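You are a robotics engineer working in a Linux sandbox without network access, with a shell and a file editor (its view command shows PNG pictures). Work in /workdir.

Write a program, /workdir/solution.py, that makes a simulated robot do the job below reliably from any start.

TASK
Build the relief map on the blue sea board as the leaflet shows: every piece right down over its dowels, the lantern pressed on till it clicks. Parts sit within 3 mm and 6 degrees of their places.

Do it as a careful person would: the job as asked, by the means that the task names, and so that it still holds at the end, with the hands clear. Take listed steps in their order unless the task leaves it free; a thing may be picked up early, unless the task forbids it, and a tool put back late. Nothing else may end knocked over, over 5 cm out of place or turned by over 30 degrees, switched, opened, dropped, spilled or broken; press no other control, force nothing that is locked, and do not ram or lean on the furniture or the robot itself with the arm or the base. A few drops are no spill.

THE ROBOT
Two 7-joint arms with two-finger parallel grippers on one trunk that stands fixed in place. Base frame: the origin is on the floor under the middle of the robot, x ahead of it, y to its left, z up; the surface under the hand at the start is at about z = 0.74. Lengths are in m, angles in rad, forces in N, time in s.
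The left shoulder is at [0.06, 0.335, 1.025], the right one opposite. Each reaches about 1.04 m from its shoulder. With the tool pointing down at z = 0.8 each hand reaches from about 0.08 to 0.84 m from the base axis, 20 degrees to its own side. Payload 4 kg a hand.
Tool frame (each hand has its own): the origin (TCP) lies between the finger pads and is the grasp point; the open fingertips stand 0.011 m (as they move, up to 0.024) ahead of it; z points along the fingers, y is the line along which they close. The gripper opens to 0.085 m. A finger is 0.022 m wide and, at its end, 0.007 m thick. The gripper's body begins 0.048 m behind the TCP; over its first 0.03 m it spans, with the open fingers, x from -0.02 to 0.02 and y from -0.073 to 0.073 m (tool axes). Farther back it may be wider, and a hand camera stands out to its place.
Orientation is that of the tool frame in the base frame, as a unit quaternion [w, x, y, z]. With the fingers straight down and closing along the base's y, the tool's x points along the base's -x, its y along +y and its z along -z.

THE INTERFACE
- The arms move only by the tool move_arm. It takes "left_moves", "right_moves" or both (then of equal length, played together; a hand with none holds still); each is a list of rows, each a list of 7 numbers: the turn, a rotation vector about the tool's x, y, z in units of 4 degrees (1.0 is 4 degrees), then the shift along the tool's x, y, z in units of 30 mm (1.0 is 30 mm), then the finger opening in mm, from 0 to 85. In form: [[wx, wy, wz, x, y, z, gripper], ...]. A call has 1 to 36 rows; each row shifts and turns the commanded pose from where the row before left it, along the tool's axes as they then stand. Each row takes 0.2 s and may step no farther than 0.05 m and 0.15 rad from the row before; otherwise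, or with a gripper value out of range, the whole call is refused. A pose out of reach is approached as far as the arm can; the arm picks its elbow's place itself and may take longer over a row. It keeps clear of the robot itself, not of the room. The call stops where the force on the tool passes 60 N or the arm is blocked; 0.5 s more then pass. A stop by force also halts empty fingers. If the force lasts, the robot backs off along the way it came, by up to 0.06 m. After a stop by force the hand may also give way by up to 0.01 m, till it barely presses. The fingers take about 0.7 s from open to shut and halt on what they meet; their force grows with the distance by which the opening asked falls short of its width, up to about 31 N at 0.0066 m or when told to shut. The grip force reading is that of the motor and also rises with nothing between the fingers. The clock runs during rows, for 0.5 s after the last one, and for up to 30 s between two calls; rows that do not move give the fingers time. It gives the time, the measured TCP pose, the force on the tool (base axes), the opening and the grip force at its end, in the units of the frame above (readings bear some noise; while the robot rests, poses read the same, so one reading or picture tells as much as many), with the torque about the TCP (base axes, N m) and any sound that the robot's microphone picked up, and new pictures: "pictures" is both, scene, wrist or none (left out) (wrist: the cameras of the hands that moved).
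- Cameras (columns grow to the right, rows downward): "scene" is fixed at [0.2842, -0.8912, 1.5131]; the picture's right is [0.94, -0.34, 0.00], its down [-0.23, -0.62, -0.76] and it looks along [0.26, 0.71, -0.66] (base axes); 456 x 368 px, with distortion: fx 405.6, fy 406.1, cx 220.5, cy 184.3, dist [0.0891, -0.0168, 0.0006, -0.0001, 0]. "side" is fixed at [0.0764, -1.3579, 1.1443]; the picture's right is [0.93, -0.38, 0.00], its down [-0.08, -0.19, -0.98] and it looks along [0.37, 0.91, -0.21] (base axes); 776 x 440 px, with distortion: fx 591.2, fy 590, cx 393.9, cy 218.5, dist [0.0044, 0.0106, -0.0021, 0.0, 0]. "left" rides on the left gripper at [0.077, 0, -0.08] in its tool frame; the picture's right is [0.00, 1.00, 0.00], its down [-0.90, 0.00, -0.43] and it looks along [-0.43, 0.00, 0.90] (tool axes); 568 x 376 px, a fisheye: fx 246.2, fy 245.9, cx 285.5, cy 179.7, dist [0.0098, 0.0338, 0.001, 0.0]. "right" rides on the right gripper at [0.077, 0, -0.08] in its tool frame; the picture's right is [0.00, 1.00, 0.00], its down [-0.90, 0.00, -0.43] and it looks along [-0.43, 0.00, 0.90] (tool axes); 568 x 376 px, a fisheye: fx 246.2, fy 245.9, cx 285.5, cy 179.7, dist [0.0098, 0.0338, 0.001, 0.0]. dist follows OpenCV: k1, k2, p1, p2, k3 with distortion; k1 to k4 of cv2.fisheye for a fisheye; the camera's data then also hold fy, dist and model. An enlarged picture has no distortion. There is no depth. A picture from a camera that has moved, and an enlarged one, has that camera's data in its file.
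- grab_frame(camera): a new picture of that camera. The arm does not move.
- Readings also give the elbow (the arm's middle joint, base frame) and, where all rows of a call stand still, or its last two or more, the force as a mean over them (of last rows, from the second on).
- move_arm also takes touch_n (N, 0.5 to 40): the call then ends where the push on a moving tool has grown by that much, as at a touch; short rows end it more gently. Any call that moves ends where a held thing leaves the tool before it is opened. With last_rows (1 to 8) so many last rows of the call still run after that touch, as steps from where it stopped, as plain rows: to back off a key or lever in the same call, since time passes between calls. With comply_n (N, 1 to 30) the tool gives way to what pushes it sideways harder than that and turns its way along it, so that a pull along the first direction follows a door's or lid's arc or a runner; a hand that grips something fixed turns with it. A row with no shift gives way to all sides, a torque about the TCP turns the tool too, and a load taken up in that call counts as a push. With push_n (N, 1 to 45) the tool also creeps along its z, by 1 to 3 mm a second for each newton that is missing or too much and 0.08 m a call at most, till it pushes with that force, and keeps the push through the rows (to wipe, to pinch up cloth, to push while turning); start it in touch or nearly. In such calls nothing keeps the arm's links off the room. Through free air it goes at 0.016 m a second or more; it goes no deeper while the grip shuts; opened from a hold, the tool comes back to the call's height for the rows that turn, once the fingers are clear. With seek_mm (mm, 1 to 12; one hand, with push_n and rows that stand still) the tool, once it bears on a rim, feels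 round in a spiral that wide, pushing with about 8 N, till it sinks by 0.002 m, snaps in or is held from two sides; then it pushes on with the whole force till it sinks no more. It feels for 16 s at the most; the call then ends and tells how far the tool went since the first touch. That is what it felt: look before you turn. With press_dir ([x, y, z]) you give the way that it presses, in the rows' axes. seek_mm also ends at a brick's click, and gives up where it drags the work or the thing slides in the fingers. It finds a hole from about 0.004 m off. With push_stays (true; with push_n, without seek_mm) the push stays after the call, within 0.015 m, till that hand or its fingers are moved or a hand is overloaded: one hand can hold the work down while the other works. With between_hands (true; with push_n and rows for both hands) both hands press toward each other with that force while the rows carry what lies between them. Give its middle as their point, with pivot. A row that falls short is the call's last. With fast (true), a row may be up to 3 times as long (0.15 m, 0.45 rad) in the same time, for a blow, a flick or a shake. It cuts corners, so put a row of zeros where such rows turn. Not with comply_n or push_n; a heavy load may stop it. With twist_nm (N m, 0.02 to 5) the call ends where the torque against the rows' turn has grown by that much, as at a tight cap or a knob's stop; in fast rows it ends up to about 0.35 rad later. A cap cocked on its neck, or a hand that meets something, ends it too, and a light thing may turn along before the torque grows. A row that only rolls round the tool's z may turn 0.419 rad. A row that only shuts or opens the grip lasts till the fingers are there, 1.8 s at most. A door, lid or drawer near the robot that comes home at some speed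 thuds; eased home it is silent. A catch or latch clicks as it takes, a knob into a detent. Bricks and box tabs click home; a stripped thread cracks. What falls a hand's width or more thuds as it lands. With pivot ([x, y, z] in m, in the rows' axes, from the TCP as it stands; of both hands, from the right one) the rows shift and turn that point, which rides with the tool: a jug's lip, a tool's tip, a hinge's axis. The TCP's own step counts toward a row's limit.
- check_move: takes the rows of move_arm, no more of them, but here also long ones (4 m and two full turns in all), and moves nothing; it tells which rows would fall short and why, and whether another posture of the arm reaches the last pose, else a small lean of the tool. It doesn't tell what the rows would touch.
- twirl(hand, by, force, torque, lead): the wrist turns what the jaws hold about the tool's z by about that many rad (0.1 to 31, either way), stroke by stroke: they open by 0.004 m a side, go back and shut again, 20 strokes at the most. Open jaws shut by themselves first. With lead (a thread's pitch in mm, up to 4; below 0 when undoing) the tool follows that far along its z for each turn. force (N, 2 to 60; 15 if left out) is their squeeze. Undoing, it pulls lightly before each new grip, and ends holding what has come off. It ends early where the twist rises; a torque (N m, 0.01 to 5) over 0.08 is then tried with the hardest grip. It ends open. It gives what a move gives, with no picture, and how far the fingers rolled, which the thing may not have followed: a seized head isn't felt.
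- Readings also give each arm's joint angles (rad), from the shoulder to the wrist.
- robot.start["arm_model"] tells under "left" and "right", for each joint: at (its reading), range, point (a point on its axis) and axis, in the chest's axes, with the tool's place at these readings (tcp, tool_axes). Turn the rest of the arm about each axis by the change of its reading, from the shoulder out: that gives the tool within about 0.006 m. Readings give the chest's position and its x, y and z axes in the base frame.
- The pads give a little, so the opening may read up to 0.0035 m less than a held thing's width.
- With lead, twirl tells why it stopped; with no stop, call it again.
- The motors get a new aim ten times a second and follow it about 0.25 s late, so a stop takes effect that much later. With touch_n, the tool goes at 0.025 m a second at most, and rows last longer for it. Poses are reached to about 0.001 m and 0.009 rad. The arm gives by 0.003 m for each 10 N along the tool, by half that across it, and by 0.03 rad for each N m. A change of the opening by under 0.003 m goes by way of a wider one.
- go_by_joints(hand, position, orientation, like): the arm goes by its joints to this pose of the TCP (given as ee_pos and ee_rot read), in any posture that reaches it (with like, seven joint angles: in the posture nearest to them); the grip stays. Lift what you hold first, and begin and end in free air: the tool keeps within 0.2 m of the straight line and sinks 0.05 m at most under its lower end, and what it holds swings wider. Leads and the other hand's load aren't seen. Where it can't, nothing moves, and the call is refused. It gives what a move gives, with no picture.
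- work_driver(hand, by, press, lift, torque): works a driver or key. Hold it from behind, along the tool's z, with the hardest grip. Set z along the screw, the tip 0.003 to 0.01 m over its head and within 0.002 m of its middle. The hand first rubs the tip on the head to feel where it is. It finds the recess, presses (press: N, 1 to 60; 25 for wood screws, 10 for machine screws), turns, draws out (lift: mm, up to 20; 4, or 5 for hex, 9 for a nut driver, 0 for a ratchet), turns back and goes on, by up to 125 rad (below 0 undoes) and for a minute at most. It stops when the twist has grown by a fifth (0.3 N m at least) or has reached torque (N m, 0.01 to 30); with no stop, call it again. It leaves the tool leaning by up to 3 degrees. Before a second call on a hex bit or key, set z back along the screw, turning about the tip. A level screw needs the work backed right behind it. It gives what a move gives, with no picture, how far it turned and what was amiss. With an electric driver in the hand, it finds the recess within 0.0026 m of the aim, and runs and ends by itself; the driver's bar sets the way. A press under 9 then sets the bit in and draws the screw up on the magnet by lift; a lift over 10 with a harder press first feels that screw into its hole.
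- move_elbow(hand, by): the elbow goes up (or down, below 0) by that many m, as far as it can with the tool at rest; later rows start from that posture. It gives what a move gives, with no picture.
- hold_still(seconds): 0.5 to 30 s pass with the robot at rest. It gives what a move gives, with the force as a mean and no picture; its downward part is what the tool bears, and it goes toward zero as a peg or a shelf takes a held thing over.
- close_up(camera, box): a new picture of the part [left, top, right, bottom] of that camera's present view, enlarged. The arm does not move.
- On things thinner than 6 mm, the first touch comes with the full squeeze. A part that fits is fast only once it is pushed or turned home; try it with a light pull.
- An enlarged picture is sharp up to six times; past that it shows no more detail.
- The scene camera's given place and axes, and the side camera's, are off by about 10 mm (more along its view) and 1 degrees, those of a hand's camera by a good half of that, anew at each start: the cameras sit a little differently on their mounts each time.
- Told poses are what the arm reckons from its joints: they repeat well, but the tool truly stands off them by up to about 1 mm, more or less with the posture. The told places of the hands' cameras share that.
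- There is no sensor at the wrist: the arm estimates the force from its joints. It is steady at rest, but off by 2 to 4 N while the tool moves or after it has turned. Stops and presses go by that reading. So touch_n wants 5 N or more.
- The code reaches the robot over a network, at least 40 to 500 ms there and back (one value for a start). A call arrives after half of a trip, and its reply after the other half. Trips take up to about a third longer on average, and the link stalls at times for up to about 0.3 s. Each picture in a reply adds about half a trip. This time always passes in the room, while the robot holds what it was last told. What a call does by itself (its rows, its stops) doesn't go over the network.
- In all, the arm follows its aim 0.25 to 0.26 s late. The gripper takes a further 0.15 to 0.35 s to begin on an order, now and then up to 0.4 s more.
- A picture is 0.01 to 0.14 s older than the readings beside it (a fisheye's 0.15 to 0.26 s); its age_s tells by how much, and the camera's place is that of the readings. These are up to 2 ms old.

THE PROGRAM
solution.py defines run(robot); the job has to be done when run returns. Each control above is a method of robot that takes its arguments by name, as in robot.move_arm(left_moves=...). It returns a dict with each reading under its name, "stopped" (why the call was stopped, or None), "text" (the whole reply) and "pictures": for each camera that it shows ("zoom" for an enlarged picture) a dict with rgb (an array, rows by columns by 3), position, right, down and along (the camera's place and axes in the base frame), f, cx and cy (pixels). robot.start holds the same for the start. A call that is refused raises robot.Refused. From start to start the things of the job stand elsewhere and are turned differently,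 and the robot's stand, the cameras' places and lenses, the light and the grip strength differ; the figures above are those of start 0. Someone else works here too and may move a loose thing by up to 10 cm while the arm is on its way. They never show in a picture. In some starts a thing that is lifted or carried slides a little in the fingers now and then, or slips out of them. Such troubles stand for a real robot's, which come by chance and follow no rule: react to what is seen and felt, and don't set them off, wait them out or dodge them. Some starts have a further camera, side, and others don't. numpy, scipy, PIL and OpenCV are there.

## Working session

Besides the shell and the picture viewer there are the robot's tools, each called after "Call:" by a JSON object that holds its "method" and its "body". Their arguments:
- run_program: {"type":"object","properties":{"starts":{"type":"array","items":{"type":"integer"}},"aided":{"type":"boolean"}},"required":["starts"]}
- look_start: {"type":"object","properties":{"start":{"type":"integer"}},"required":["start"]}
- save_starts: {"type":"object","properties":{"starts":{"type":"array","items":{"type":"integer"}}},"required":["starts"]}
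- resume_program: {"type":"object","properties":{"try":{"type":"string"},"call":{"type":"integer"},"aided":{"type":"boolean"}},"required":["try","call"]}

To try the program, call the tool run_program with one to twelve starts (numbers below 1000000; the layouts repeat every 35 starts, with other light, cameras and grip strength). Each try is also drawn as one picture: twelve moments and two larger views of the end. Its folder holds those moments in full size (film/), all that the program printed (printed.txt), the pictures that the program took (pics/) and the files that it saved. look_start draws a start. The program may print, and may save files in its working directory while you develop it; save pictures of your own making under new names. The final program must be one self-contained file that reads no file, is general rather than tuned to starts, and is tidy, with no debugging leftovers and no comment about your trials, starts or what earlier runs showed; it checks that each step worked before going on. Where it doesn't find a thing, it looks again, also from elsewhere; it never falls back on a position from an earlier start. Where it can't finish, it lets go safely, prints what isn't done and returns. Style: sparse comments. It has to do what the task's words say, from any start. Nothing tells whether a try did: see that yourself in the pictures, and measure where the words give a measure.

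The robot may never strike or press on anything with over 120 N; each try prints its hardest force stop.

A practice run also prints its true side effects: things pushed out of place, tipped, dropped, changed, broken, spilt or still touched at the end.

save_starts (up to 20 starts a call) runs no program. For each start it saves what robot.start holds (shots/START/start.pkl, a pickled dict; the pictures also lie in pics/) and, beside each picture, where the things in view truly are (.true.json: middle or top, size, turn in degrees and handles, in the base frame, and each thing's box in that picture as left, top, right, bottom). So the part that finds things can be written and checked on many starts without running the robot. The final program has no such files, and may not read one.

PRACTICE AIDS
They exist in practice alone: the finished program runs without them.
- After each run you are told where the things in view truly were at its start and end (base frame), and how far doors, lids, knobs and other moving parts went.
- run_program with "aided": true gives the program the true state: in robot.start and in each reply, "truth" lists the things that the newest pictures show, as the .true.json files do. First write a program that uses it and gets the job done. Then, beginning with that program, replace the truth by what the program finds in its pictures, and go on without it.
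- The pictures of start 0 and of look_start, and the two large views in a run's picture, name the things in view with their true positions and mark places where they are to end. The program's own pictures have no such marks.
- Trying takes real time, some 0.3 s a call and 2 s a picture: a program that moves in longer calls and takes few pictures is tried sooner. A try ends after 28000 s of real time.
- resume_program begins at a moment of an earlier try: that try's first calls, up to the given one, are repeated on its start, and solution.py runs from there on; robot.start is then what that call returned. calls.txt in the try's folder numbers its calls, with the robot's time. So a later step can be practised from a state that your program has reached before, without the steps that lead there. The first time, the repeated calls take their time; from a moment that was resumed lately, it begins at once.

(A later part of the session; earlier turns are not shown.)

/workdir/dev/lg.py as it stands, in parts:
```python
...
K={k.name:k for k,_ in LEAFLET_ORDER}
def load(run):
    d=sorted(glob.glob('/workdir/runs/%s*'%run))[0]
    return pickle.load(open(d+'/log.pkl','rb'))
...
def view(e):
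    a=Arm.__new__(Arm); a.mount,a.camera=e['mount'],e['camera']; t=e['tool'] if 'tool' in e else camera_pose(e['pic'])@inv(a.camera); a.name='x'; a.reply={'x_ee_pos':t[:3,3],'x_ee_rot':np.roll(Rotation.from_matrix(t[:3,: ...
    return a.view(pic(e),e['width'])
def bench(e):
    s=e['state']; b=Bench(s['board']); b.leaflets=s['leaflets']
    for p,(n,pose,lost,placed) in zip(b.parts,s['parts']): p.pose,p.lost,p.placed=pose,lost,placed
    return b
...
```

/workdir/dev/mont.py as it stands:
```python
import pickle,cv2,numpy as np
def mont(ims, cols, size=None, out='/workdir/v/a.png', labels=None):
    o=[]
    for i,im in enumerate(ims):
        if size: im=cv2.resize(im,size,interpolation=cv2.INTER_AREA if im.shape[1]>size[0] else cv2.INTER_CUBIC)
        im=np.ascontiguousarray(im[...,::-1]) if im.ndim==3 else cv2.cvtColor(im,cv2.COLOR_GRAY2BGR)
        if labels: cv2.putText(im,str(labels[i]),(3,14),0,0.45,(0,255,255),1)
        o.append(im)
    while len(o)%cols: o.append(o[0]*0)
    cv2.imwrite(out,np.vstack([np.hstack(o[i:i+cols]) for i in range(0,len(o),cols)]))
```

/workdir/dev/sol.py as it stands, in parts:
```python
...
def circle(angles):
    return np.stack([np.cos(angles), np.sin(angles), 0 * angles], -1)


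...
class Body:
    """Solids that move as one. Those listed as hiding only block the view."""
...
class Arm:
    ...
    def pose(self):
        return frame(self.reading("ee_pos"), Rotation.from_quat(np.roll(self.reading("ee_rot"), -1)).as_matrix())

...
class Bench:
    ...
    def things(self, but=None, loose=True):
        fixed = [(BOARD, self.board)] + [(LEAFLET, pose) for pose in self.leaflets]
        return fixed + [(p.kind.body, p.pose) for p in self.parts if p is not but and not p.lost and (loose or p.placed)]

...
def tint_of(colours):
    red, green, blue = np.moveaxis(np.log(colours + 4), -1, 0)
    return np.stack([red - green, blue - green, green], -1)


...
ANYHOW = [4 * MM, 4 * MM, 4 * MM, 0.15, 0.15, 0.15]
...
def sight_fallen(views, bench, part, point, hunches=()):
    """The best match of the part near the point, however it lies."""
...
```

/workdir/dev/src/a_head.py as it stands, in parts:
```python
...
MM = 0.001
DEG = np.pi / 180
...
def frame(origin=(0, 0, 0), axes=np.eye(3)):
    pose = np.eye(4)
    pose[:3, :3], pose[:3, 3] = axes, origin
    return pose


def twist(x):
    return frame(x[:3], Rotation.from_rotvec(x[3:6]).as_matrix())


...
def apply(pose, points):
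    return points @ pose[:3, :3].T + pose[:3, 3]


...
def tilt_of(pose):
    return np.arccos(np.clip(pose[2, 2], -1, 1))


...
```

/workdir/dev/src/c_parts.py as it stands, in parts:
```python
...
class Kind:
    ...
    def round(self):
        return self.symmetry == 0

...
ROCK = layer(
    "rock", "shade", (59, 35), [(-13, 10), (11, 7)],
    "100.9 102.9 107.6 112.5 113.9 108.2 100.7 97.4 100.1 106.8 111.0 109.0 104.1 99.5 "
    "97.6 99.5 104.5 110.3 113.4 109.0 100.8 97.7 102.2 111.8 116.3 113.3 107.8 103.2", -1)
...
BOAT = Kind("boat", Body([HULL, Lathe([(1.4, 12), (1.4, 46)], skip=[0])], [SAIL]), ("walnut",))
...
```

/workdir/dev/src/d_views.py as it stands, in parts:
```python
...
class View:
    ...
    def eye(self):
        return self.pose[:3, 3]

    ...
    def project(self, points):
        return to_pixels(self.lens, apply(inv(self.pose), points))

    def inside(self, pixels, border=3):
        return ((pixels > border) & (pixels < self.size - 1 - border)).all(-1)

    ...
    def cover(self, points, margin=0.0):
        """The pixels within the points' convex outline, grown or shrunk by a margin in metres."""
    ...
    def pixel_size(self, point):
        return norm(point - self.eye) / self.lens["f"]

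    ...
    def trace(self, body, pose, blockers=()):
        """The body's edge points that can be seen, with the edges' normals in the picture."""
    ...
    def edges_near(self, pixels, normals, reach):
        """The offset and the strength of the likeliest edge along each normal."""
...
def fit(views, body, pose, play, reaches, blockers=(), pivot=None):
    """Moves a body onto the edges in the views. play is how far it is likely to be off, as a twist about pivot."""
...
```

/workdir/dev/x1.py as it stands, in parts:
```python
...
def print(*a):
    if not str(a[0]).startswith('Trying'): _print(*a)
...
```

View /workdir/v/a.png

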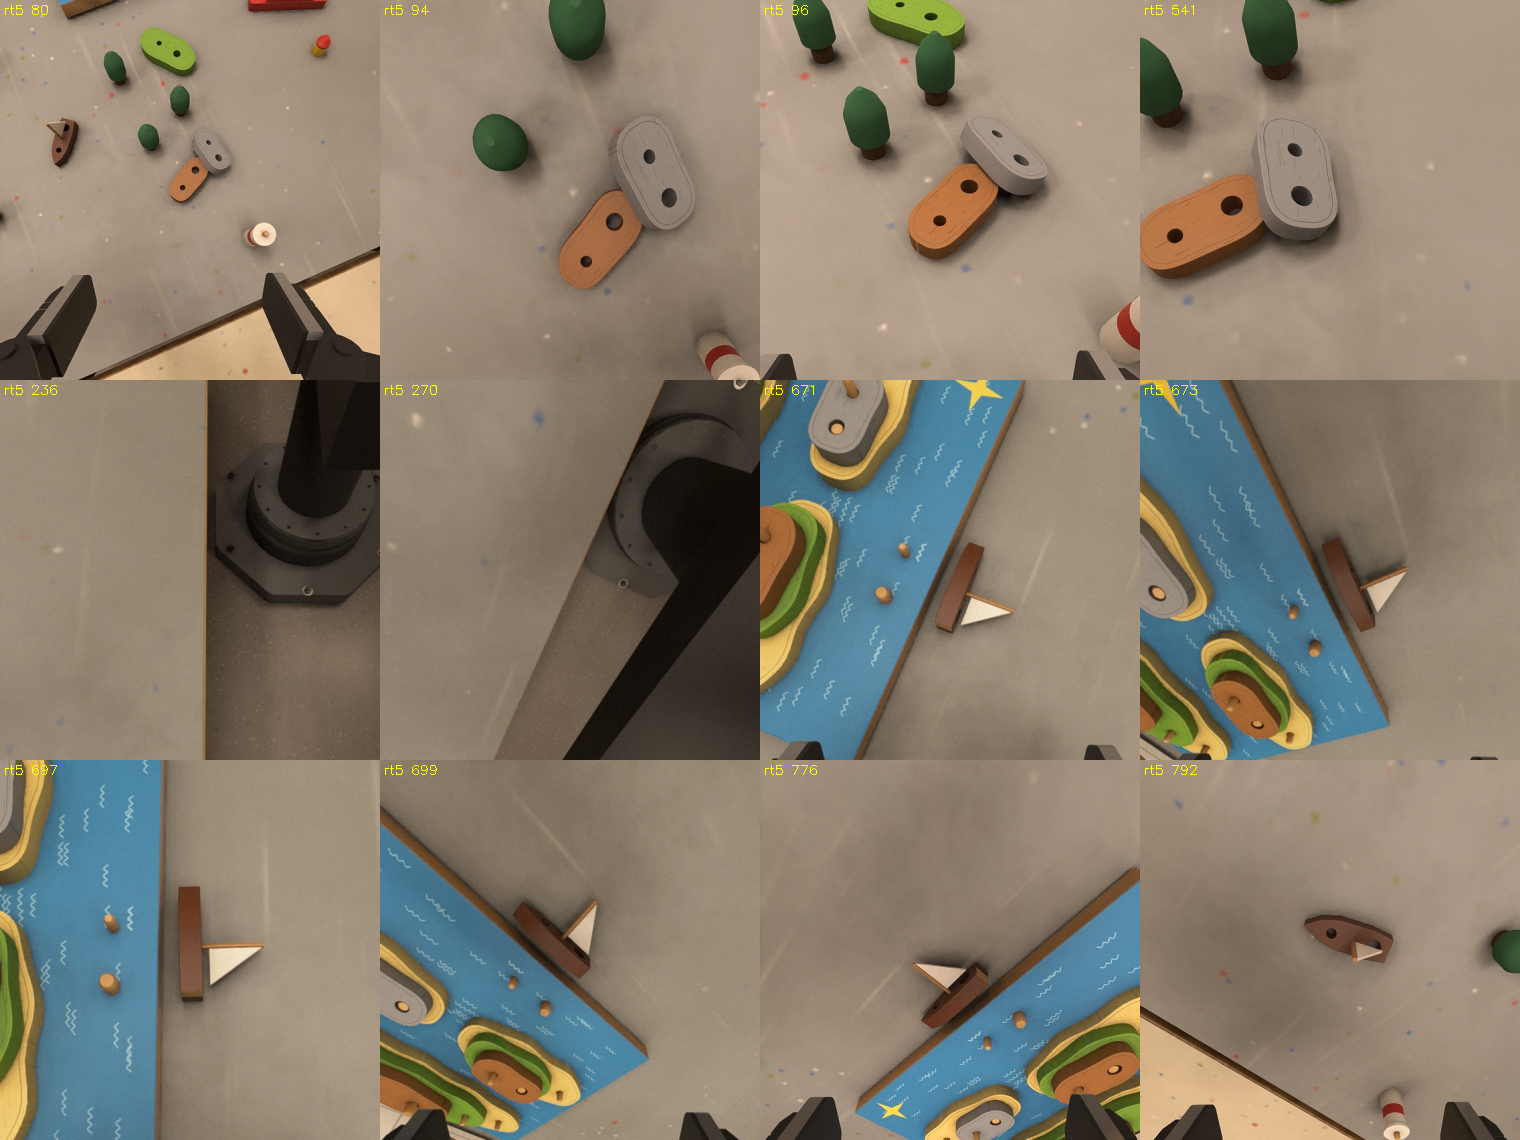

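```bash
cd /workdir/runs; cut -c1-150 015_start1/notes.txt | grep -v "^\[.*\]   \(hold\|board\|off\|set\)" | grep -v "riddle\|width\|put down\|\] plan.*direct\|==" | sed -n '1,100p'; grep -A12 "== lantern" 015_start1/notes.txt | tail -0; tail -32 015_start1/notes.txt | cut -c1-170
```

```text
[10] calibration 4 0.6814822636269658 [617.22 169.89 760.96]
[12] leaflet (6.0 179.3 -24.2 | 0.0 -0.0 2.0) 0.7364705882352941 425
[28] calibration 8 0.6565418747478956 [616.98 170.08 759.43]
[35] missing []
[38] take left lean 20 roll -0 moved (0.7 -0.0 -1.4 | -0.0 0.0 0.0)
[48] take left lean 20 roll 0 moved (0.7 0.5 -1.1 | -0.0 -0.0 0.0)
[51] chaos
[53] SETBACK DROP middle beach [0.64 0.34 0.86] 149.5 False
[54] trouble the middle beach slipped out
[60] examine middle beach [0.62 0.33 0.76] 1.00 373 [0.64 0.35 0.76] tilt 6
[60] rescue 2.3
[62] take left lean 20 roll 0 moved (0.1 0.1 0.4 | 0.2 -0.1 -0.0)
[64] lay down [ 0.4  -0.03  0.74] lean 25 roll -0 tilt 4
[76] examine middle beach [ 0.42 -0.03  0.76] 0.93 426 [ 0.4  -0.03  0.75] tilt 0
[79] take left lean 10 roll 0 moved (-0.5 -0.5 0.6 | -0.0 0.0 0.1)
[82] chaos
[84] SETBACK DROP middle beach [0.59 0.24 0.88] 251.5 False
[85] trouble the middle beach slipped out
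[91] examine middle beach [0.62 0.24 0.76] 0.97 482 [0.62 0.24 0.78] tilt 45
[91] rescue 3.4
[93] take left lean 19 roll 15 moved (0.1 -0.7 -0.0 | -0.4 0.0 -0.0)
[95] lay down [ 0.48 -0.33  0.76] lean 14 roll -20 tilt 17
[107] examine middle beach [ 0.51 -0.34  0.76] 0.98 395 [ 0.5  -0.35  0.75] tilt 1
[107] plan 3.4 staged
[109] take right lean 0 roll 0 moved (0.2 -0.3 0.4 | -0.0 0.0 -0.1)
[112] chaos
[114] SETBACK DROP middle beach [ 0.48 -0.32  0.84] 354.1 False
[115] trouble the middle beach slipped out
[118] check board 0.94 602 (0.2 0.8 -0.1 | -0.1 -0.1 -0.0)
[125] examine middle beach [ 0.48 -0.32  0.76] 0.97 423 [ 0.48 -0.32  0.75] tilt 1
[128] take left lean 30 roll 0 moved (-0.0 0.5 0.4 | -0.0 0.0 -0.0)
[131] chaos
[133] SETBACK DROP middle beach [ 0.64 -0.04  0.87] 412.4 False
[134] trouble the middle beach slipped out
[140] examine middle beach [ 0.63 -0.07  0.76] 0.99 424 [ 0.64 -0.08  0.75] tilt 0
[142] take left lean 20 roll 0 moved (0.2 0.0 0.6 | -0.0 -0.0 -0.0)
[152] take left lean 10 roll -0 moved (0.4 0.7 0.1 | -0.0 -0.0 -0.0)
[162] take left lean 20 roll 0 moved (0.6 0.0 -0.1 | 0.0 0.0 -0.0)
[172] take left lean 10 roll -0 moved (-0.5 -0.2 0.2 | -0.0 0.0 0.0)
[175] chaos
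[177] SETBACK DROP short grass [ 0.56 -0.04  0.85] 534.0 False
[178] trouble the short grass slipped out
[184] examine short grass [ 0.56 -0.06  0.76] 1.00 266 [ 0.56 -0.06  0.75] tilt 0
[186] take left lean 20 roll 0 moved (-0.1 -0.2 0.5 | -0.0 0.0 0.1)
[189] SETBACK DROP short grass [0.57 0.03 0.83] 564.1 False
[190] trouble the short grass slipped out
[196] examine short grass [ 0.55 -0.03  0.76] 1.00 264 [ 0.55 -0.05  0.75] tilt 0
[198] take left lean 30 roll 0 moved (-0.4 -0.2 0.3 | 0.0 0.0 0.1)
[208] take left lean 10 roll -0 moved (0.0 -0.1 -0.2 | 0.0 0.0 0.0)
[218] take left lean 20 roll -0 moved (0.2 0.2 -0.5 | -0.0 0.0 -0.0)
[228] take left lean 30 roll -0 moved (0.7 -0.1 -0.7 | -0.0 0.0 0.2)
[239] take right lean 20 roll -0 moved (0.3 1.2 0.1 | 0.0 -0.0 -0.2)
[242] chaos
[244] SETBACK DROP boat [0.53 0.19 0.86] 721.6 False
[245] trouble the boat slipped out
[252] examine boat [0.54 0.2  0.76] 0.62 369 [0.56 0.2  0.78] tilt 68
[260] examine boat [ 0.5  -0.07  0.76] 0.09 335 [ 0.5  -0.09  0.75] tilt 99
[273] trouble the boat is not to be seen
[280] examine boat [0.54 0.19 0.76] 0.65 306 [0.56 0.2  0.78] tilt 69
[297] trouble the boat is not to be seen
[300] check board 0.85 400 (0.1 0.8 0.1 | 0.0 0.0 -0.0)
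[306] examine boat [0.54 0.19 0.76] 0.56 357 [0.56 0.2  0.78] tilt 77
[327] examine boat [ 0.82 -0.09  0.76] 0.37 320 [ 0.8  -0.08  0.76] tilt 3
[327] trouble the boat is not to be seen
[335] examine boat [0.54 0.19 0.76] 0.67 318 [0.56 0.2  0.78] tilt 69
[335] rescue 1.9
[337] take left lean 30 roll -0 moved (-1.0 0.7 0.2 | 1.4 0.2 -0.6)
[339] lay down [0.5  0.39 0.74] lean -30 roll 0 tilt 9
[342] lay down [0.5  0.39 0.74] lean -35 roll -0 tilt 6
[352] examine boat [0.49 0.38 0.76] 0.75 367 [0.49 0.39 0.76] tilt 1
[354] take left lean 0 roll 0 moved (0.8 -0.3 0.5 | -0.0 0.0 0.5)
[357] SETBACK DROP boat [0.53 0.2  0.81] 1053.7 False
[358] trouble the boat slipped out
[364] examine boat [0.43 0.18 0.76] 0.73 333 [0.43 0.19 0.76] tilt 0
[367] take right lean 20 roll 0 moved (-0.8 -1.0 0.8 | -0.0 0.0 0.0)
[378] take left lean 20 roll 0 moved (-0.8 -0.7 0.1 | -0.0 -0.0 0.1)
[386] plan 6.7 staged
[388] take left lean 50 roll -0 moved (-0.5 -1.1 0.4 | 0.0 -0.0 -0.1)
[398] take left lean 20 roll 0 moved (0.9 1.1 0.5 | -0.0 -0.0 -0.2)
[409] take right lean 10 roll 0 moved (0.3 -0.6 0.0 | -0.0 0.0 -0.0)
[419] take right lean 20 roll -0 moved (-0.5 -0.7 0.1 | 0.0 -0.0 -0.0)
[430] take left lean 0 roll 0 moved (0.1 -1.1 0.1 | 0.0 -0.0 -0.0)
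[440] take left lean 10 roll -0 moved (-1.6 0.0 0.1 | -0.0 -0.0 0.0)
[451] take right lean 30 roll -0 moved (-0.5 -0.9 0.0 | -0.0 -0.0 0.0)
[461] take right lean -15 roll -0 moved (0.4 0.2 0.2 | 0.0 0.0 0.0)
[472] take right lean 30 roll 0 moved (-0.5 -1.5 -0.1 | 0.0 0.0 0.0)
[476]   lighthouse 0.89 9 [  0.07   0.28 -50.  ]
[478] SETBACK second press True
[465]   hold 0.85 40 (0.1 0.9 -0.0 | -0.0 0.0 0.0)
[465]   board 0.93 40 (-0.4 -0.4 -0.1 | 0.0 -0.0 0.0)
[466]   off (0.3 -0.2 15.2 | 0.1 -0.1 0.0) down None (0.8 -0.1 0.4 | 0.1 -0.1 0.0) [-2.2  0.   0.6]
[469]   set tree 0.96 69 (0.8 -0.0 0.3 | 0.1 0.6 -0.0) board 0.98 50 (-0.1 -0.5 0.0 | -0.0 0.0 -0.0)
[469] == lantern
[469] plan 2.8 direct
[472] take right lean 30 roll 0 moved (-0.5 -1.5 -0.1 | 0.0 0.0 0.0)
[474] width 18.7 of 19.0 (-0.1 -0.8 -0.5 | -0.1 -0.0 -0.0) [-0.4  0.4 -0.1] None
[476]   hold 0.95 41 (-0.6 0.2 0.0 | 0.0 -0.0 0.0)
[476]   board 1.00 32 (0.2 -0.5 0.1 | 0.0 -0.0 -0.0)
[476]   lighthouse 0.89 9 [  0.07   0.28 -50.  ]
[477]   off (0.1 -0.6 11.0 | -0.1 0.0 0.0) down None (-0.1 0.3 -0.3 | -0.1 0.0 0.0) [ 1.4 -2.   0. ]
[478] SETBACK second press True
[481]   set lantern 1.00 55 (0.1 0.6 -1.3 | 0.5 -0.6 -0.0) board 1.00 37 (0.3 -0.5 0.3 | 0.0 -0.0 0.0)
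[483]   set short beach 1.00 100 (-0.1 0.3 2.6 | 0.5 0.8 0.2) board 0.99 207 (0.1 0.1 0.1 | -0.0 -0.0 0.0)
[483]   set middle beach 0.99 114 (-0.0 0.2 1.6 | 0.7 0.0 0.1) board 0.99 207 (0.1 0.1 0.1 | -0.0 -0.0 0.0)
[483]   set long beach 0.94 160 (0.4 0.7 0.5 | 1.7 0.5 0.1) board 0.99 207 (0.1 0.1 0.1 | -0.0 -0.0 0.0)
[483]   set rock 0.86 70 (-0.6 0.0 3.8 | 0.5 0.1 0.4) board 0.99 207 (0.1 0.1 0.1 | -0.0 -0.0 0.0)
[483]   set short grass 0.95 85 (1.4 0.0 4.2 | 0.4 0.9 -0.6) board 0.99 207 (0.1 0.1 0.1 | -0.0 -0.0 0.0)
[483]   set long grass 0.91 119 (-1.0 1.1 -1.0 | 1.5 0.3 -0.1) board 0.99 207 (0.1 0.1 0.1 | -0.0 -0.0 0.0)
[483]   set short hill 0.94 86 (0.1 0.5 -0.3 | -0.2 0.6 0.7) board 0.99 207 (0.1 0.1 0.1 | -0.0 -0.0 0.0)
[483]   set long hill 0.97 116 (0.3 0.4 -0.1 | 2.1 0.3 0.3) board 0.99 207 (0.1 0.1 0.1 | -0.0 -0.0 0.0)
[483]   set boat 0.87 113 (-0.8 -0.4 -0.9 | 0.1 -0.4 0.1) board 0.99 207 (0.1 0.1 0.1 | -0.0 -0.0 0.0)
[483]   set snow 1.00 112 (0.2 -0.1 0.8 | 1.3 0.0 0.3) board 0.99 207 (0.1 0.1 0.1 | -0.0 -0.0 0.0)
[483]   set bridge 0.84 158 (0.4 0.3 1.3 | 1.0 0.0 0.0) board 0.99 207 (0.1 0.1 0.1 | -0.0 -0.0 0.0)
[483]   set lighthouse 0.85 78 (0.1 0.2 2.0 | -0.6 0.3 0.0) board 0.99 207 (0.1 0.1 0.1 | -0.0 -0.0 0.0)
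[483]   set tower 0.83 48 (0.6 -0.5 0.1 | 0.3 1.5 -0.0) board 0.99 207 (0.1 0.1 0.1 | -0.0 -0.0 0.0)
[483]   set tree 0.96 45 (1.3 0.2 -1.5 | -0.0 0.4 0.0) board 0.99 207 (0.1 0.1 0.1 | -0.0 -0.0 0.0)
[483]   set tree 0.98 45 (-0.1 1.1 -1.1 | -0.3 -0.0 0.0) board 0.99 207 (0.1 0.1 0.1 | -0.0 -0.0 0.0)
[483]   set tree 0.96 45 (1.4 1.3 -1.8 | -0.1 0.1 -0.0) board 0.99 207 (0.1 0.1 0.1 | -0.0 -0.0 0.0)
[483]   set tree 1.00 39 (0.9 0.4 -1.2 | 0.3 -0.1 0.0) board 0.99 207 (0.1 0.1 0.1 | -0.0 -0.0 0.0)
[483]   set lantern 1.00 63 (0.2 0.2 -1.8 | 0.5 0.3 0.0) board 0.99 207 (0.1 0.1 0.1 | -0.0 -0.0 0.0)
```

```bash
cd /workdir/dev; export OMP_NUM_THREADS=1 OPENBLAS_NUM_THREADS=1; cat > m3.py <<'E'
from lg import *
L=load('015_start3'); ims=[];labs=[]
for n,p in ((97,(.39,0,.75)),(118,(.37,.05,.75)),(134,(.43,.02,.755)),(136,(.43,.02,.755)),(152,(.39,-.02,.75)),(168,(.39,-.03,.75)),(185,(.38,.02,.75)),(187,(.38,.02,.75))):
    e=min(L['views'],key=lambda e:abs(e['n']-n)); v=view(e); c=v.project(np.array(p)).astype(int); h=int(.045/v.pixel_size(np.array(p)))
    im=v.lens['rgb']; ims.append(im[max(c[1]-h,0):c[1]+h,max(c[0]-h,0):c[0]+h]); labs.append('%d %s'%(e['n'],im.shape[:2]))
for run,n in (('015_start5',80),('015_start5',94),('015_start3',97),('015_start3',95)):
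    e=min(load(run)['views'],key=lambda e:abs(e['n']-n)); v=view(e); t=tint_of(cv2.GaussianBlur(v.image,(0,0),2)); t-=np.median(t,(0,1))
    g=np.clip(128+800*(t[...,1]),0,255).astype(np.uint8); ims.append(np.dstack([g]*3)); labs.append(n)
mont(ims,4,(380,380),labels=labs)
E
python m3.py
```

```text
(no output)
```

View /workdir/v/a.png

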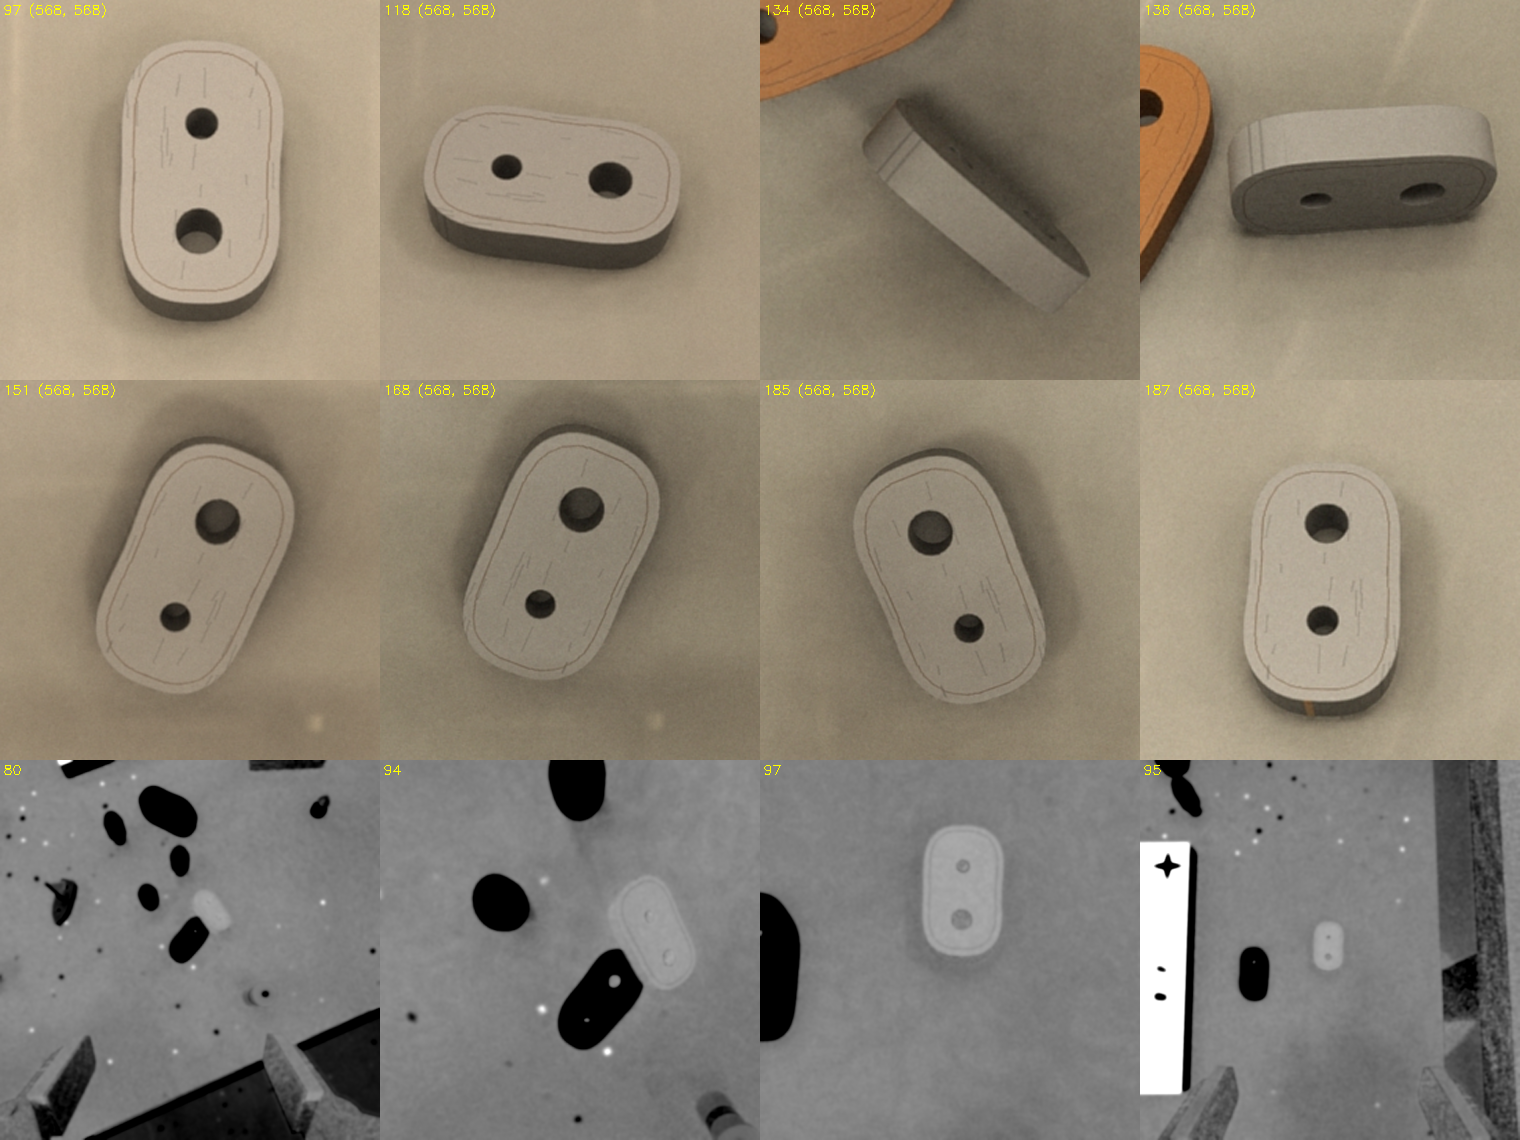

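```bash
cd /workdir/dev; export OMP_NUM_THREADS=1 OPENBLAS_NUM_THREADS=1; cat > m4.py <<'E'
from lg import *
L=load('015_start3')
for ns,p in (((97,99),(.39,.03,.75)),((115,118),(.38,.03,.75)),((151,154),(.41,-.01,.75)),((168,170),(.41,-.02,.75)),((185,187),(.39,.03,.75))):
    es=[min(L['views'],key=lambda e:abs(e['n']-n)) for n in ns]; vs=[view(e) for e in es]; b=bench(es[0]); part=b.parts[3]; part.fallen=True
    m=sight_fallen(vs,b,part,np.array(p)); body=ROCK.body
    print(ns,[e['arm'] for e in es],'%.2f %d'%(m.share,m.count),apply(m.pose,body.middle)*1000,tilt_of(m.pose)/DEG)
    for axis in np.r_[np.zeros((1,3)),np.eye(3)]:
        P=m.pose@frame(body.middle) @ twist(np.r_[0, 0, 0, np.pi * axis]) @ frame(-body.middle)
        P=fit(vs, body, P, ANYHOW, np.array([5, 3, 1.5, 1]) * MM, (), frame(apply(P, body.middle))).pose
        al=[fit([v], body, P, [MM] * 3 + [0.005] * 3, np.array([1.2, 0.6]) * MM) for v in vs]
        al2=[fit([v], body, P, [2*MM] * 3 + [0.03] * 3, np.array([2,1.2, 0.6]) * MM) for v in vs]
        core = body.skin - 2 * MM * np.sign(body.skin - body.middle)
        print('   ',axis,'%.0f'%(tilt_of(P)/DEG),apply(P,body.middle)*1000,[round(a.share,2) for a in al],[round(a.share,2) for a in al2],'buried %.2f'%(apply(P,core)[:,2]<b.table).mean(),b.table)
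E
python m4.py
```

```text
(97, 99) ['left', 'left'] 0.52 242 [387.74  -1.08 746.01] 7.682423416152803
    [0. 0. 0.] 1 [387.79  -3.51 746.12] [np.float64(1.0), np.float64(0.93)] [np.float64(1.0), np.float64(0.92)] buried 0.00 0.7403515553378806
    [1. 0. 0.] 180 [387.98  -3.49 746.1 ] [np.float64(0.93), np.float64(0.83)] [np.float64(0.92), np.float64(0.81)] buried 0.00 0.7403515553378806
    [0. 1. 0.] 176 [388.37  -3.13 744.2 ] [np.float64(0.6), np.float64(0.52)] [np.float64(0.66), np.float64(0.6)] buried 0.32 0.7403515553378806
    [0. 0. 1.] 3 [388.41  -3.2  744.5 ] [np.float64(0.59), np.float64(0.51)] [np.float64(0.67), np.float64(0.53)] buried 0.19 0.7403515553378806
(115, 118) ['right', 'left'] 0.93 234 [373.28  46.25 745.48] 177.75517862095612
    [0. 0. 0.] 178 [373.29  46.24 745.49] [np.float64(0.91), np.float64(0.95)] [np.float64(0.96), np.float64(1.0)] buried 0.00 0.7403515553378806
    [1. 0. 0.] 2 [373.19  46.   745.32] [np.float64(1.0), np.float64(0.81)] [np.float64(1.0), np.float64(0.99)] buried 0.04 0.7403515553378806
    [0. 1. 0.] 3 [373.19  46.27 744.99] [np.float64(0.6), np.float64(0.68)] [np.float64(0.62), np.float64(0.68)] buried 0.12 0.7403515553378806
    [0. 0. 1.] 177 [373.19  46.14 744.94] [np.float64(0.6), np.float64(0.65)] [np.float64(0.61), np.float64(0.68)] buried 0.15 0.7403515553378806
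(151, 154) ['left', 'right'] 0.84 236 [389.15 -20.86 745.83] 175.4029709720013
    [0. 0. 0.] 175 [389.15 -20.85 745.85] [np.float64(0.9), np.float64(0.79)] [np.float64(0.92), np.float64(0.79)] buried 0.00 0.7403515553378806
    [1. 0. 0.] 4 [389.25 -20.6  745.51] [np.float64(0.99), np.float64(0.67)] [np.float64(0.99), np.float64(0.69)] buried 0.04 0.7403515553378806
    [0. 1. 0.] 5 [389.28 -20.91 745.42] [np.float64(0.61), np.float64(0.64)] [np.float64(0.63), np.float64(0.62)] buried 0.12 0.7403515553378806
    [0. 0. 1.] 175 [389.23 -20.66 745.32] [np.float64(0.64), np.float64(0.63)] [np.float64(0.67), np.float64(0.64)] buried 0.13 0.7403515553378806
(168, 170) ['right', 'right'] 0.81 237 [391.93 -27.29 745.31] 175.52845716886674
    [0. 0. 0.] 176 [391.93 -27.29 745.31] [np.float64(1.0), np.float64(0.66)] [np.float64(1.0), np.float64(0.68)] buried 0.12 0.7403515553378806
    [1. 0. 0.] 5 [391.96 -27.01 745.34] [np.float64(0.99), np.float64(0.58)] [np.float64(0.98), np.float64(0.63)] buried 0.11 0.7403515553378806
    [0. 1. 0.] 5 [392.45 -27.47 744.92] [np.float64(0.47), np.float64(0.6)] [np.float64(0.57), np.float64(0.62)] buried 0.16 0.7403515553378806
    [0. 0. 1.] 175 [392.7  -27.2  744.44] [np.float64(0.65), np.float64(0.59)] [np.float64(0.66), np.float64(0.6)] buried 0.28 0.7403515553378806
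(185, 187) ['right', 'right'] 1.00 222 [379.88  16.7  746.75] 0.42108566400910785
    [0. 0. 0.] 0 [379.88  16.7  746.75] [np.float64(1.0), np.float64(0.99)] [np.float64(1.0), np.float64(0.99)] buried 0.00 0.7403515553378806
    [1. 0. 0.] 179 [380.1   16.81 746.74] [np.float64(1.0), np.float64(0.93)] [np.float64(0.99), np.float64(0.93)] buried 0.00 0.7403515553378806
    [0. 1. 0.] 177 [379.94  16.17 745.3 ] [np.float64(0.64), np.float64(0.58)] [np.float64(0.63), np.float64(0.63)] buried 0.14 0.7403515553378806
    [0. 0. 1.] 4 [380.18  16.26 745.18] [np.float64(0.59), np.float64(0.53)] [np.float64(0.62), np.float64(0.59)] buried 0.13 0.7403515553378806
```

```bash
cd /workdir/dev; export OMP_NUM_THREADS=1 OPENBLAS_NUM_THREADS=1; cat h1.py; ls ../runs | awk -F_ '{print $1}' | uniq -c | tr '\n' ' '; cat > m5.py <<'E'
from lg import *
ims=[];labs=[]
for d in sorted(glob.glob('/workdir/runs/013_*'))[:12]:
    L=pickle.load(open(d+'/log.pkl','rb')); out=[]
    for name in ('rock','tower','snow','lighthouse'):
        best=None
        for e in L['views']:
            if not e['state'] or e['load']: continue
            p=[q for q in e['state']['parts'] if q[0]==name][0]
            if p[2] or p[3] or e['pic'].get('model')=='fisheye': continue
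            eye=np.array(e['pic']['position']); dd=norm(eye-p[1][:3,3])
            if dd<.25 and (best is None or dd<best[0]):
                v=view(e)
                if v.inside(v.project(apply(p[1],K[name].body.skin))).all(): best=dd,e,p,v
        if best:
            dd,e,p,v=best; t=tint_of(cv2.GaussianBlur(v.image,(0,0),2)); m=v.cover(apply(p[1],K[name].body.skin),-1.5*MM); ring=v.cover(apply(p[1],K[name].body.skin),12*MM)&~v.cover(apply(p[1],K[name].body.skin),3*MM)
            t-=np.median(t[ring],0); out.append('%s %s p10 %.2f ring95 %.2f'%(name,np.median(t[m],0),np.percentile(t[m][:,1],10),np.percentile(t[ring][:,1],95)))
            if name=='tower' and len(ims)<8:
                g=np.clip(128+800*(t[...,1]),0,255).astype(np.uint8); ims+= [v.lens['rgb'],np.dstack([g]*3)]
    print(d[-7:],' | '.join(out[:3]))
mont(ims,4,(380,380))
E
python m5.py
```

```text
from lg import *
from multiprocessing import Pool
cv2.setNumThreads(1)
D=pickle.load(open('drops.pkl','rb'))
def one(i):
    r=D[i]; V=[view(e) for e in r['views']]; b=bench(r['views'][0]); part=b.parts[r['i']]; t=time.time()
    for q in D[:i]:
        if q['run']==r['run'] and RES.get(id(q)) is not None: b.parts[q['i']].pose=RES[id(q)]; b.parts[q['i']].lost=False
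    part.pose=level([*r['at'][:2],b.table]); T=np.array(r['truth']['centre'])
    S=suspects(V[0],b,part,refresh(V[0],b,but=part)[1]); k=[j for j,s in enumerate(S) if norm((s-T)[:2])<.015+.4*part.kind.body.radius]
    point=S[k[0]] if k else np.r_[T[:2],b.table+.025]
    m=sight_fallen(V[1:1+NV],b,part,point,[b.board@LEAFLET_ORDER[r['i']][1]])
    if m and m.share>.6: RES[id(r)]=m.pose
    err=m and norm(apply(m.pose,part.kind.body.middle)-T)/MM
    s='%d %s sus %s/%d '%(i,part.kind.name,k[:1],len(S))+('none' if not m else 'share %.2f n %d err %.1f tilt %.0f/%s'%(m.share,m.count,err,tilt_of(m.pose)/DEG,r['truth']['tilt']))+' %.0fs'%(time.time()-t)
    bad=not m or err>3.5 or abs(tilt_of(m.pose)/DEG-r['truth']['tilt'])>5 or k[:1]!=[0]
    im=None
    if m:
        v=V[2]; c=v.project(T); rr=int((part.kind.body.radius+.012)/v.pixel_size(T)); own,pos=stains(v,b,part); im=v.lens['rgb'].copy()
        im2=im.copy(); im2[own]=(255,0,255); im2[~pos]//=3
        im=np.vstack([cv2.resize(cv2.getRectSubPix(x,(2*rr,2*rr),tuple(map(float,c))),(170,170),interpolation=cv2.INTER_AREA) for x in (draw(v,part.kind.body,m.pose,bl=b.things(part)),im2)])
    return s,bad,m and (m.share,m.count,im,m.pose)
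def group(ids): return [one(i) for i in ids]
RES={}; NV=int(sys.argv[1]) if len(sys.argv)>1 else 3
if __name__=='__main__':
    G=[[i for i,r in enumerate(D) if r['run']==run] for run in dict.fromkeys(r['run'] for r in D)]
    R=sum(Pool(2).map(group,G,1),[])
    for s,bad,_ in R:
        if bad: print(s)
    sel=[(i,x) for i,(s,b,x) in enumerate(R) if x and (b or x[0]<.85)][:18]
    mont([x[2] for i,x in sel],9,labels=['%d %.2f'%(i,x[0]) for i,x in sel])
    pickle.dump([x and not b and x[3] for s,b,x in R],open('poses.pkl','wb')) if 0 else pickle.dump([None if b else x[3] for s,b,x in R],open('poses.pkl','wb'))
    print('good',sum(not b for _,b,_ in R),'of',len(R),' shares',sorted(round(float(x[0]),2) for _,b,x in R if not b))
      1 003       1 004       1 005       1 006       1 007       1 008       3 009       1 010       3 011       6 012      12 013      12 014       4 015 start10 rock [-0.    0.03 -0.04] p10 0.01 ring95 0.01 | tower [ 0.05 -0.06 -0.56] p10 -0.09 ring95 0.02 | snow [0.01 0.01 0.5 ] p10 0.00 ring95 0.01
start12 rock [-0.01  0.04  0.2 ] p10 0.02 ring95 0.02
start13 rock [-0.01  0.03  0.02] p10 0.02 ring95 0.01 | tower [ 0.04 -0.05 -0.4 ] p10 -0.08 ring95 0.01 | snow [-0.01  0.01  0.56] p10 -0.00 ring95 0.02
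start14 rock [-0.    0.03 -0.05] p10 0.01 ring95 0.01
start15 rock [-0.    0.04  0.09] p10 0.02 ring95 0.01 | tower [ 0.04 -0.05 -0.41] p10 -0.06 ring95 0.01 | snow [-0.02  0.02  0.62] p10 -0.00 ring95 0.03
start18 rock [-0.    0.03 -0.02] p10 0.02 ring95 0.01 | tower [ 0.04 -0.05 -0.25] p10 -0.09 ring95 0.01 | snow [0.01 0.   0.44] p10 -0.02 ring95 0.01
start24 rock [-0.    0.04 -0.05] p10 0.01 ring95 0.01 | tower [ 0.05 -0.06 -0.45] p10 -0.11 ring95 0.02 | snow [0.01 0.   0.47] p10 -0.01 ring95 0.01
_start4 rock [-0.01  0.03  0.08] p10 0.02 ring95 0.01 | snow [-0.06  0.06  0.56] p10 -0.07 ring95 0.02
_start5 rock [-0.01  0.04  0.11] p10 0.02 ring95 0.01 | tower [ 0.04 -0.05 -0.35] p10 -0.09 ring95 0.01 | snow [ 0.01 -0.    0.48] p10 -0.02 ring95 0.01
_start6 rock [-0.01  0.04  0.04] p10 0.02 ring95 0.01 | tower [ 0.04 -0.05 -0.33] p10 -0.11 ring95 0.01 | snow [0.   0.01 0.6 ] p10 -0.00 ring95 0.01
_start8 rock [-0.01  0.04  0.08] p10 0.03 ring95 0.01 | tower [ 0.04 -0.05 -0.49] p10 -0.10 ring95 0.01 | snow [0.   0.01 0.48] p10 -0.00 ring95 0.02
_start9 rock [-0.01  0.04  0.02] p10 0.02 ring95 0.01 | tower [ 0.04 -0.05 -0.35] p10 -0.08 ring95 0.01 | snow [0.01 0.   0.46] p10 -0.01 ring95 0.01
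```

View /workdir/v/a.png

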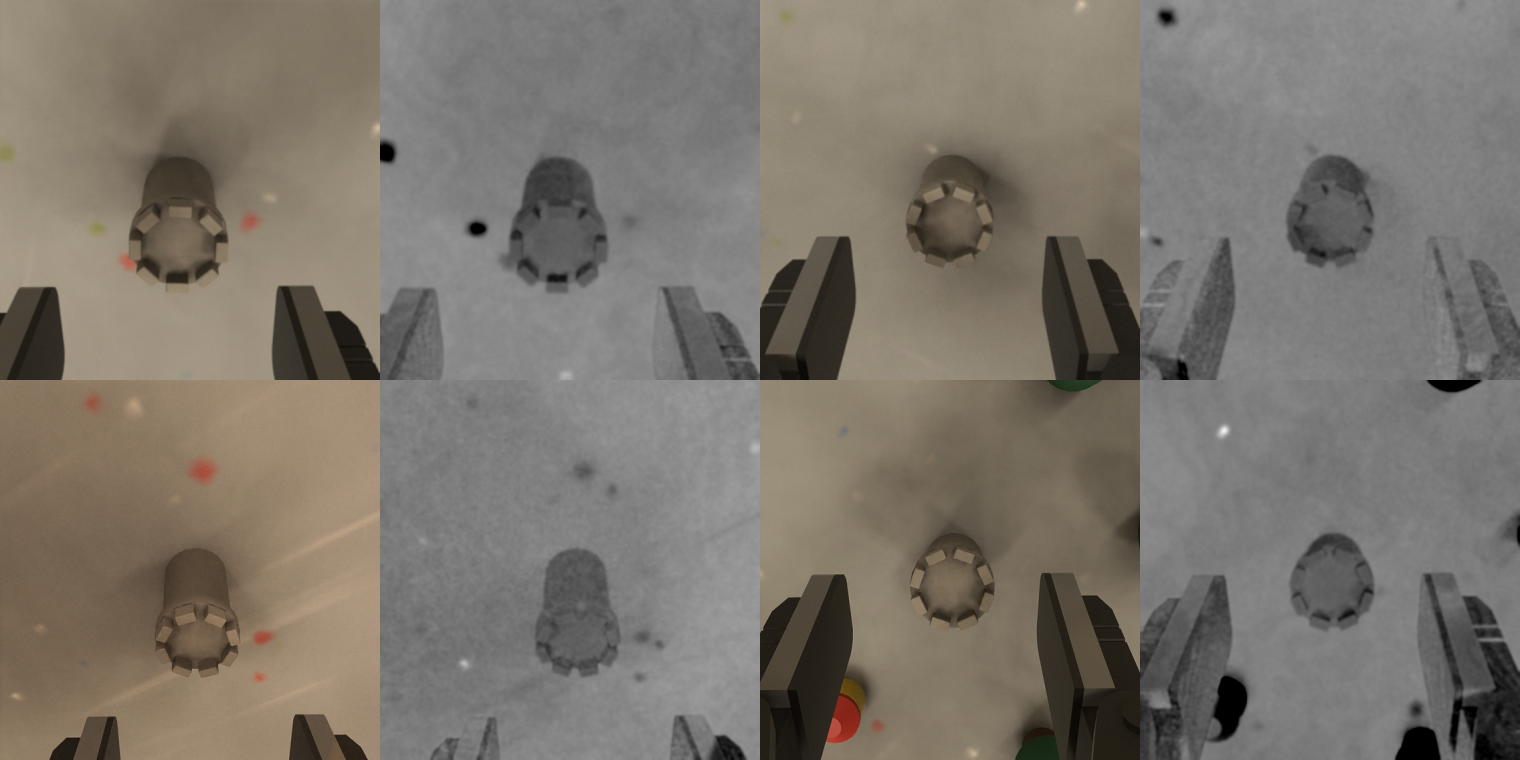

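```bash
cd /workdir/dev; export OMP_NUM_THREADS=1 OPENBLAS_NUM_THREADS=1; cat > m6.py <<'E'
from lg import *
import copy
def fine(v,body,P,others=()):
    m=fit([v],body,P,[2*MM]*3+[.05]*3,np.array([1.5,.8,.5])*MM,others,frame(apply(P,body.middle)))
    pts,nr=v.trace(body,m.pose,others); size=v.pixel_size(pts.mean(0)); off,st=v.edges_near(v.project(pts),nr,max(.8*MM/size,1.5))
    ok=st>v.grain; off=off*size/MM
    return np.minimum(abs(off[ok]),.6).mean(), m.share
def face(kind):
    s=copy.copy(kind.body.solids[0]); s.foot=False; return Body([s])
L=load('015_start3'); cases=[]
for ns,p,up in (((97,99),(.388,-.0035,.746),1),((115,118),(.373,.046,.746),1),((151,154),(.389,-.02,.746),1),((168,170),(.392,-.027,.746),0),((185,187),(.38,.017,.746),1)):
    es=[min(L['views'],key=lambda e:abs(e['n']-n)) for n in ns]; vs=[view(e) for e in es]; b=bench(es[0]); part=b.parts[3]; part.fallen=True
    P=sight_fallen(vs,b,part,np.array(p)).pose
    if (P[2,2]>0)!=up: P=P@frame(ROCK.body.middle) @ twist([0,0,0,np.pi,0,0]) @ frame(-ROCK.body.middle)
    cases.append((ROCK,vs,P,b.things(part)))
D=pickle.load(open('drops.pkl','rb')); PS=pickle.load(open('poses.pkl','rb'))
for r,P in zip(D,PS):
    b=bench(r['views'][0]); part=b.parts[r['i']]
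    if P is not None and part.kind.flat: cases.append((part.kind,[view(e) for e in r['views'][1:3]],P,b.things(part)))
for kind,vs,P,others in cases:
    body=kind.body; out=[]
    for B in (body,face(kind)):
      for Q in (P,P@frame(body.middle) @ twist([0,0,0,np.pi,0,0]) @ frame(-body.middle)):
        out.append(' '.join('%.2f'%fine(v,B,Q,others)[0] for v in vs))
    print('%-12s tilt %3.0f'%(kind.name,tilt_of(P)/DEG),' | '.join(out))
E
python m6.py
```

```text
rock         tilt   1 0.06 0.08 | 0.14 0.19 | 0.06 0.07 | 0.15 0.17
rock         tilt   2 0.04 0.08 | 0.13 0.11 | 0.04 0.07 | 0.13 0.09
rock         tilt   5 0.05 0.26 | 0.14 0.25 | 0.05 0.25 | 0.14 0.24
rock         tilt 176 0.05 0.25 | 0.12 0.27 | 0.05 0.25 | 0.12 0.27
rock         tilt   0 0.05 0.06 | 0.12 0.13 | 0.05 0.06 | 0.12 0.14
long hill    tilt   1 0.09 0.06 | 0.24 0.24 | 0.09 0.06 | 0.24 0.23
long grass   tilt   4 0.13 0.13 | 0.28 0.26 | 0.13 0.13 | 0.28 0.28
snow         tilt  46 0.07 0.04 | 0.23 0.24 | 0.05 0.04 | 0.22 0.23
snow         tilt  22 0.10 0.07 | 0.25 0.25 | 0.10 0.06 | 0.27 0.23
snow         tilt   1 0.04 0.12 | 0.19 0.25 | 0.04 0.07 | 0.18 0.22
short hill   tilt   0 0.09 0.05 | 0.19 0.19 | 0.09 0.05 | 0.19 0.17
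snow         tilt   1 0.03 0.05 | 0.20 0.22 | 0.03 0.02 | 0.20 0.20
rock         tilt   1 0.06 0.05 | 0.13 0.14 | 0.06 0.05 | 0.13 0.14
short beach  tilt  20 0.09 0.07 | 0.27 0.24 | 0.09 0.08 | 0.25 0.25
rock         tilt   0 0.09 0.09 | 0.17 0.15 | 0.09 0.07 | 0.17 0.14
middle beach tilt   7 0.08 0.10 | 0.25 0.26 | 0.08 0.10 | 0.25 0.26
short hill   tilt 180 0.04 0.06 | 0.18 0.21 | 0.04 0.05 | 0.18 0.19
middle beach tilt   6 0.09 0.09 | 0.26 0.25 | 0.09 0.09 | 0.26 0.26
snow         tilt   5 0.05 0.07 | 0.23 0.27 | 0.05 0.05 | 0.23 0.25
long hill    tilt 179 0.08 0.08 | 0.25 0.25 | 0.08 0.08 | 0.25 0.22
short hill   tilt  16 0.07 0.06 | 0.23 0.20 | 0.06 0.06 | 0.19 0.17
middle beach tilt   8 0.10 0.08 | 0.27 0.24 | 0.10 0.06 | 0.27 0.22
short grass  tilt 179 0.05 0.07 | 0.16 0.22 | 0.05 0.06 | 0.16 0.22
snow         tilt  13 0.07 0.04 | 0.20 0.25 | 0.07 0.03 | 0.20 0.22
short hill   tilt 179 0.08 0.07 | 0.19 0.18 | 0.08 0.07 | 0.19 0.19
short hill   tilt 179 0.04 0.07 | 0.16 0.19 | 0.04 0.07 | 0.16 0.21
long beach   tilt  39 0.14 0.14 | 0.28 0.27 | 0.16 0.15 | 0.27 0.27
rock         tilt  24 0.07 0.08 | 0.12 0.16 | 0.05 0.07 | 0.11 0.15
long grass   tilt  46 0.15 0.18 | 0.28 0.32 | 0.16 0.18 | 0.27 0.31
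```

```bash
cd /workdir/dev; export OMP_NUM_THREADS=1 OPENBLAS_NUM_THREADS=1; cat > m7.py <<'E'
from lg import *
def crop(v,im,p,r):
    c=v.project(np.array(p)); h=int(r/v.pixel_size(np.array(p))); return cv2.getRectSubPix(im,(2*h,2*h),tuple(map(float,c)))
def up(v,body,P,p,r,S=500):
    c=v.project(np.array(p)); h=int(r/v.pixel_size(np.array(p))); im=cv2.resize(crop(v,v.lens['rgb'],p,r),(S,S),interpolation=cv2.INTER_CUBIC)
    for q in v.project(v.trace(body,P)[0]): cv2.circle(im,tuple(int(a) for a in ((q-c)*S/2/h+S/2-.5)*16),24,(255,0,255),-1,cv2.LINE_AA,4)
    return im
if __name__=='__main__':
  ims=[]
  L=load('015_start3')
  for ns,p in (((151,154),(.389,-.02,.746)),((168,170),(.392,-.027,.746))):
    es=[min(L['views'],key=lambda e:abs(e['n']-n)) for n in ns]; vs=[view(e) for e in es]; b=bench(es[0]); part=b.parts[3]; part.fallen=True
    P=sight_fallen(vs,b,part,np.array(p)).pose; ims.append(up(vs[1],ROCK.body,P,p,.05)); print(es[1]['tool'][:3,3],es[1]['pic']['age_s'] if 'age_s' in es[1]['pic'] else 0)
  L=load('015_start5')
  for ns,p in (((697,699),(.525,.14,.755)),((671,673),(.525,.14,.755))):
    es=[min(L['views'],key=lambda e:abs(e['n']-n)) for n in ns]; vs=[view(e) for e in es]; b=bench(es[0]); part=b.parts[8]; part.fallen=True
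    m=sight_fallen(vs,b,part,np.array(p)); print(m.share); ims+=[up(v,Body(BOAT.body.bulk),m.pose,p,.045) for v in vs]
  mont(ims,3,(500,500))
E
python m7.py
```

```text
[ 0.41 -0.14  0.8 ] 0.208
[ 0.41 -0.15  0.8 ] 0.232
0.6401028277634961
0.6310432569974554
```

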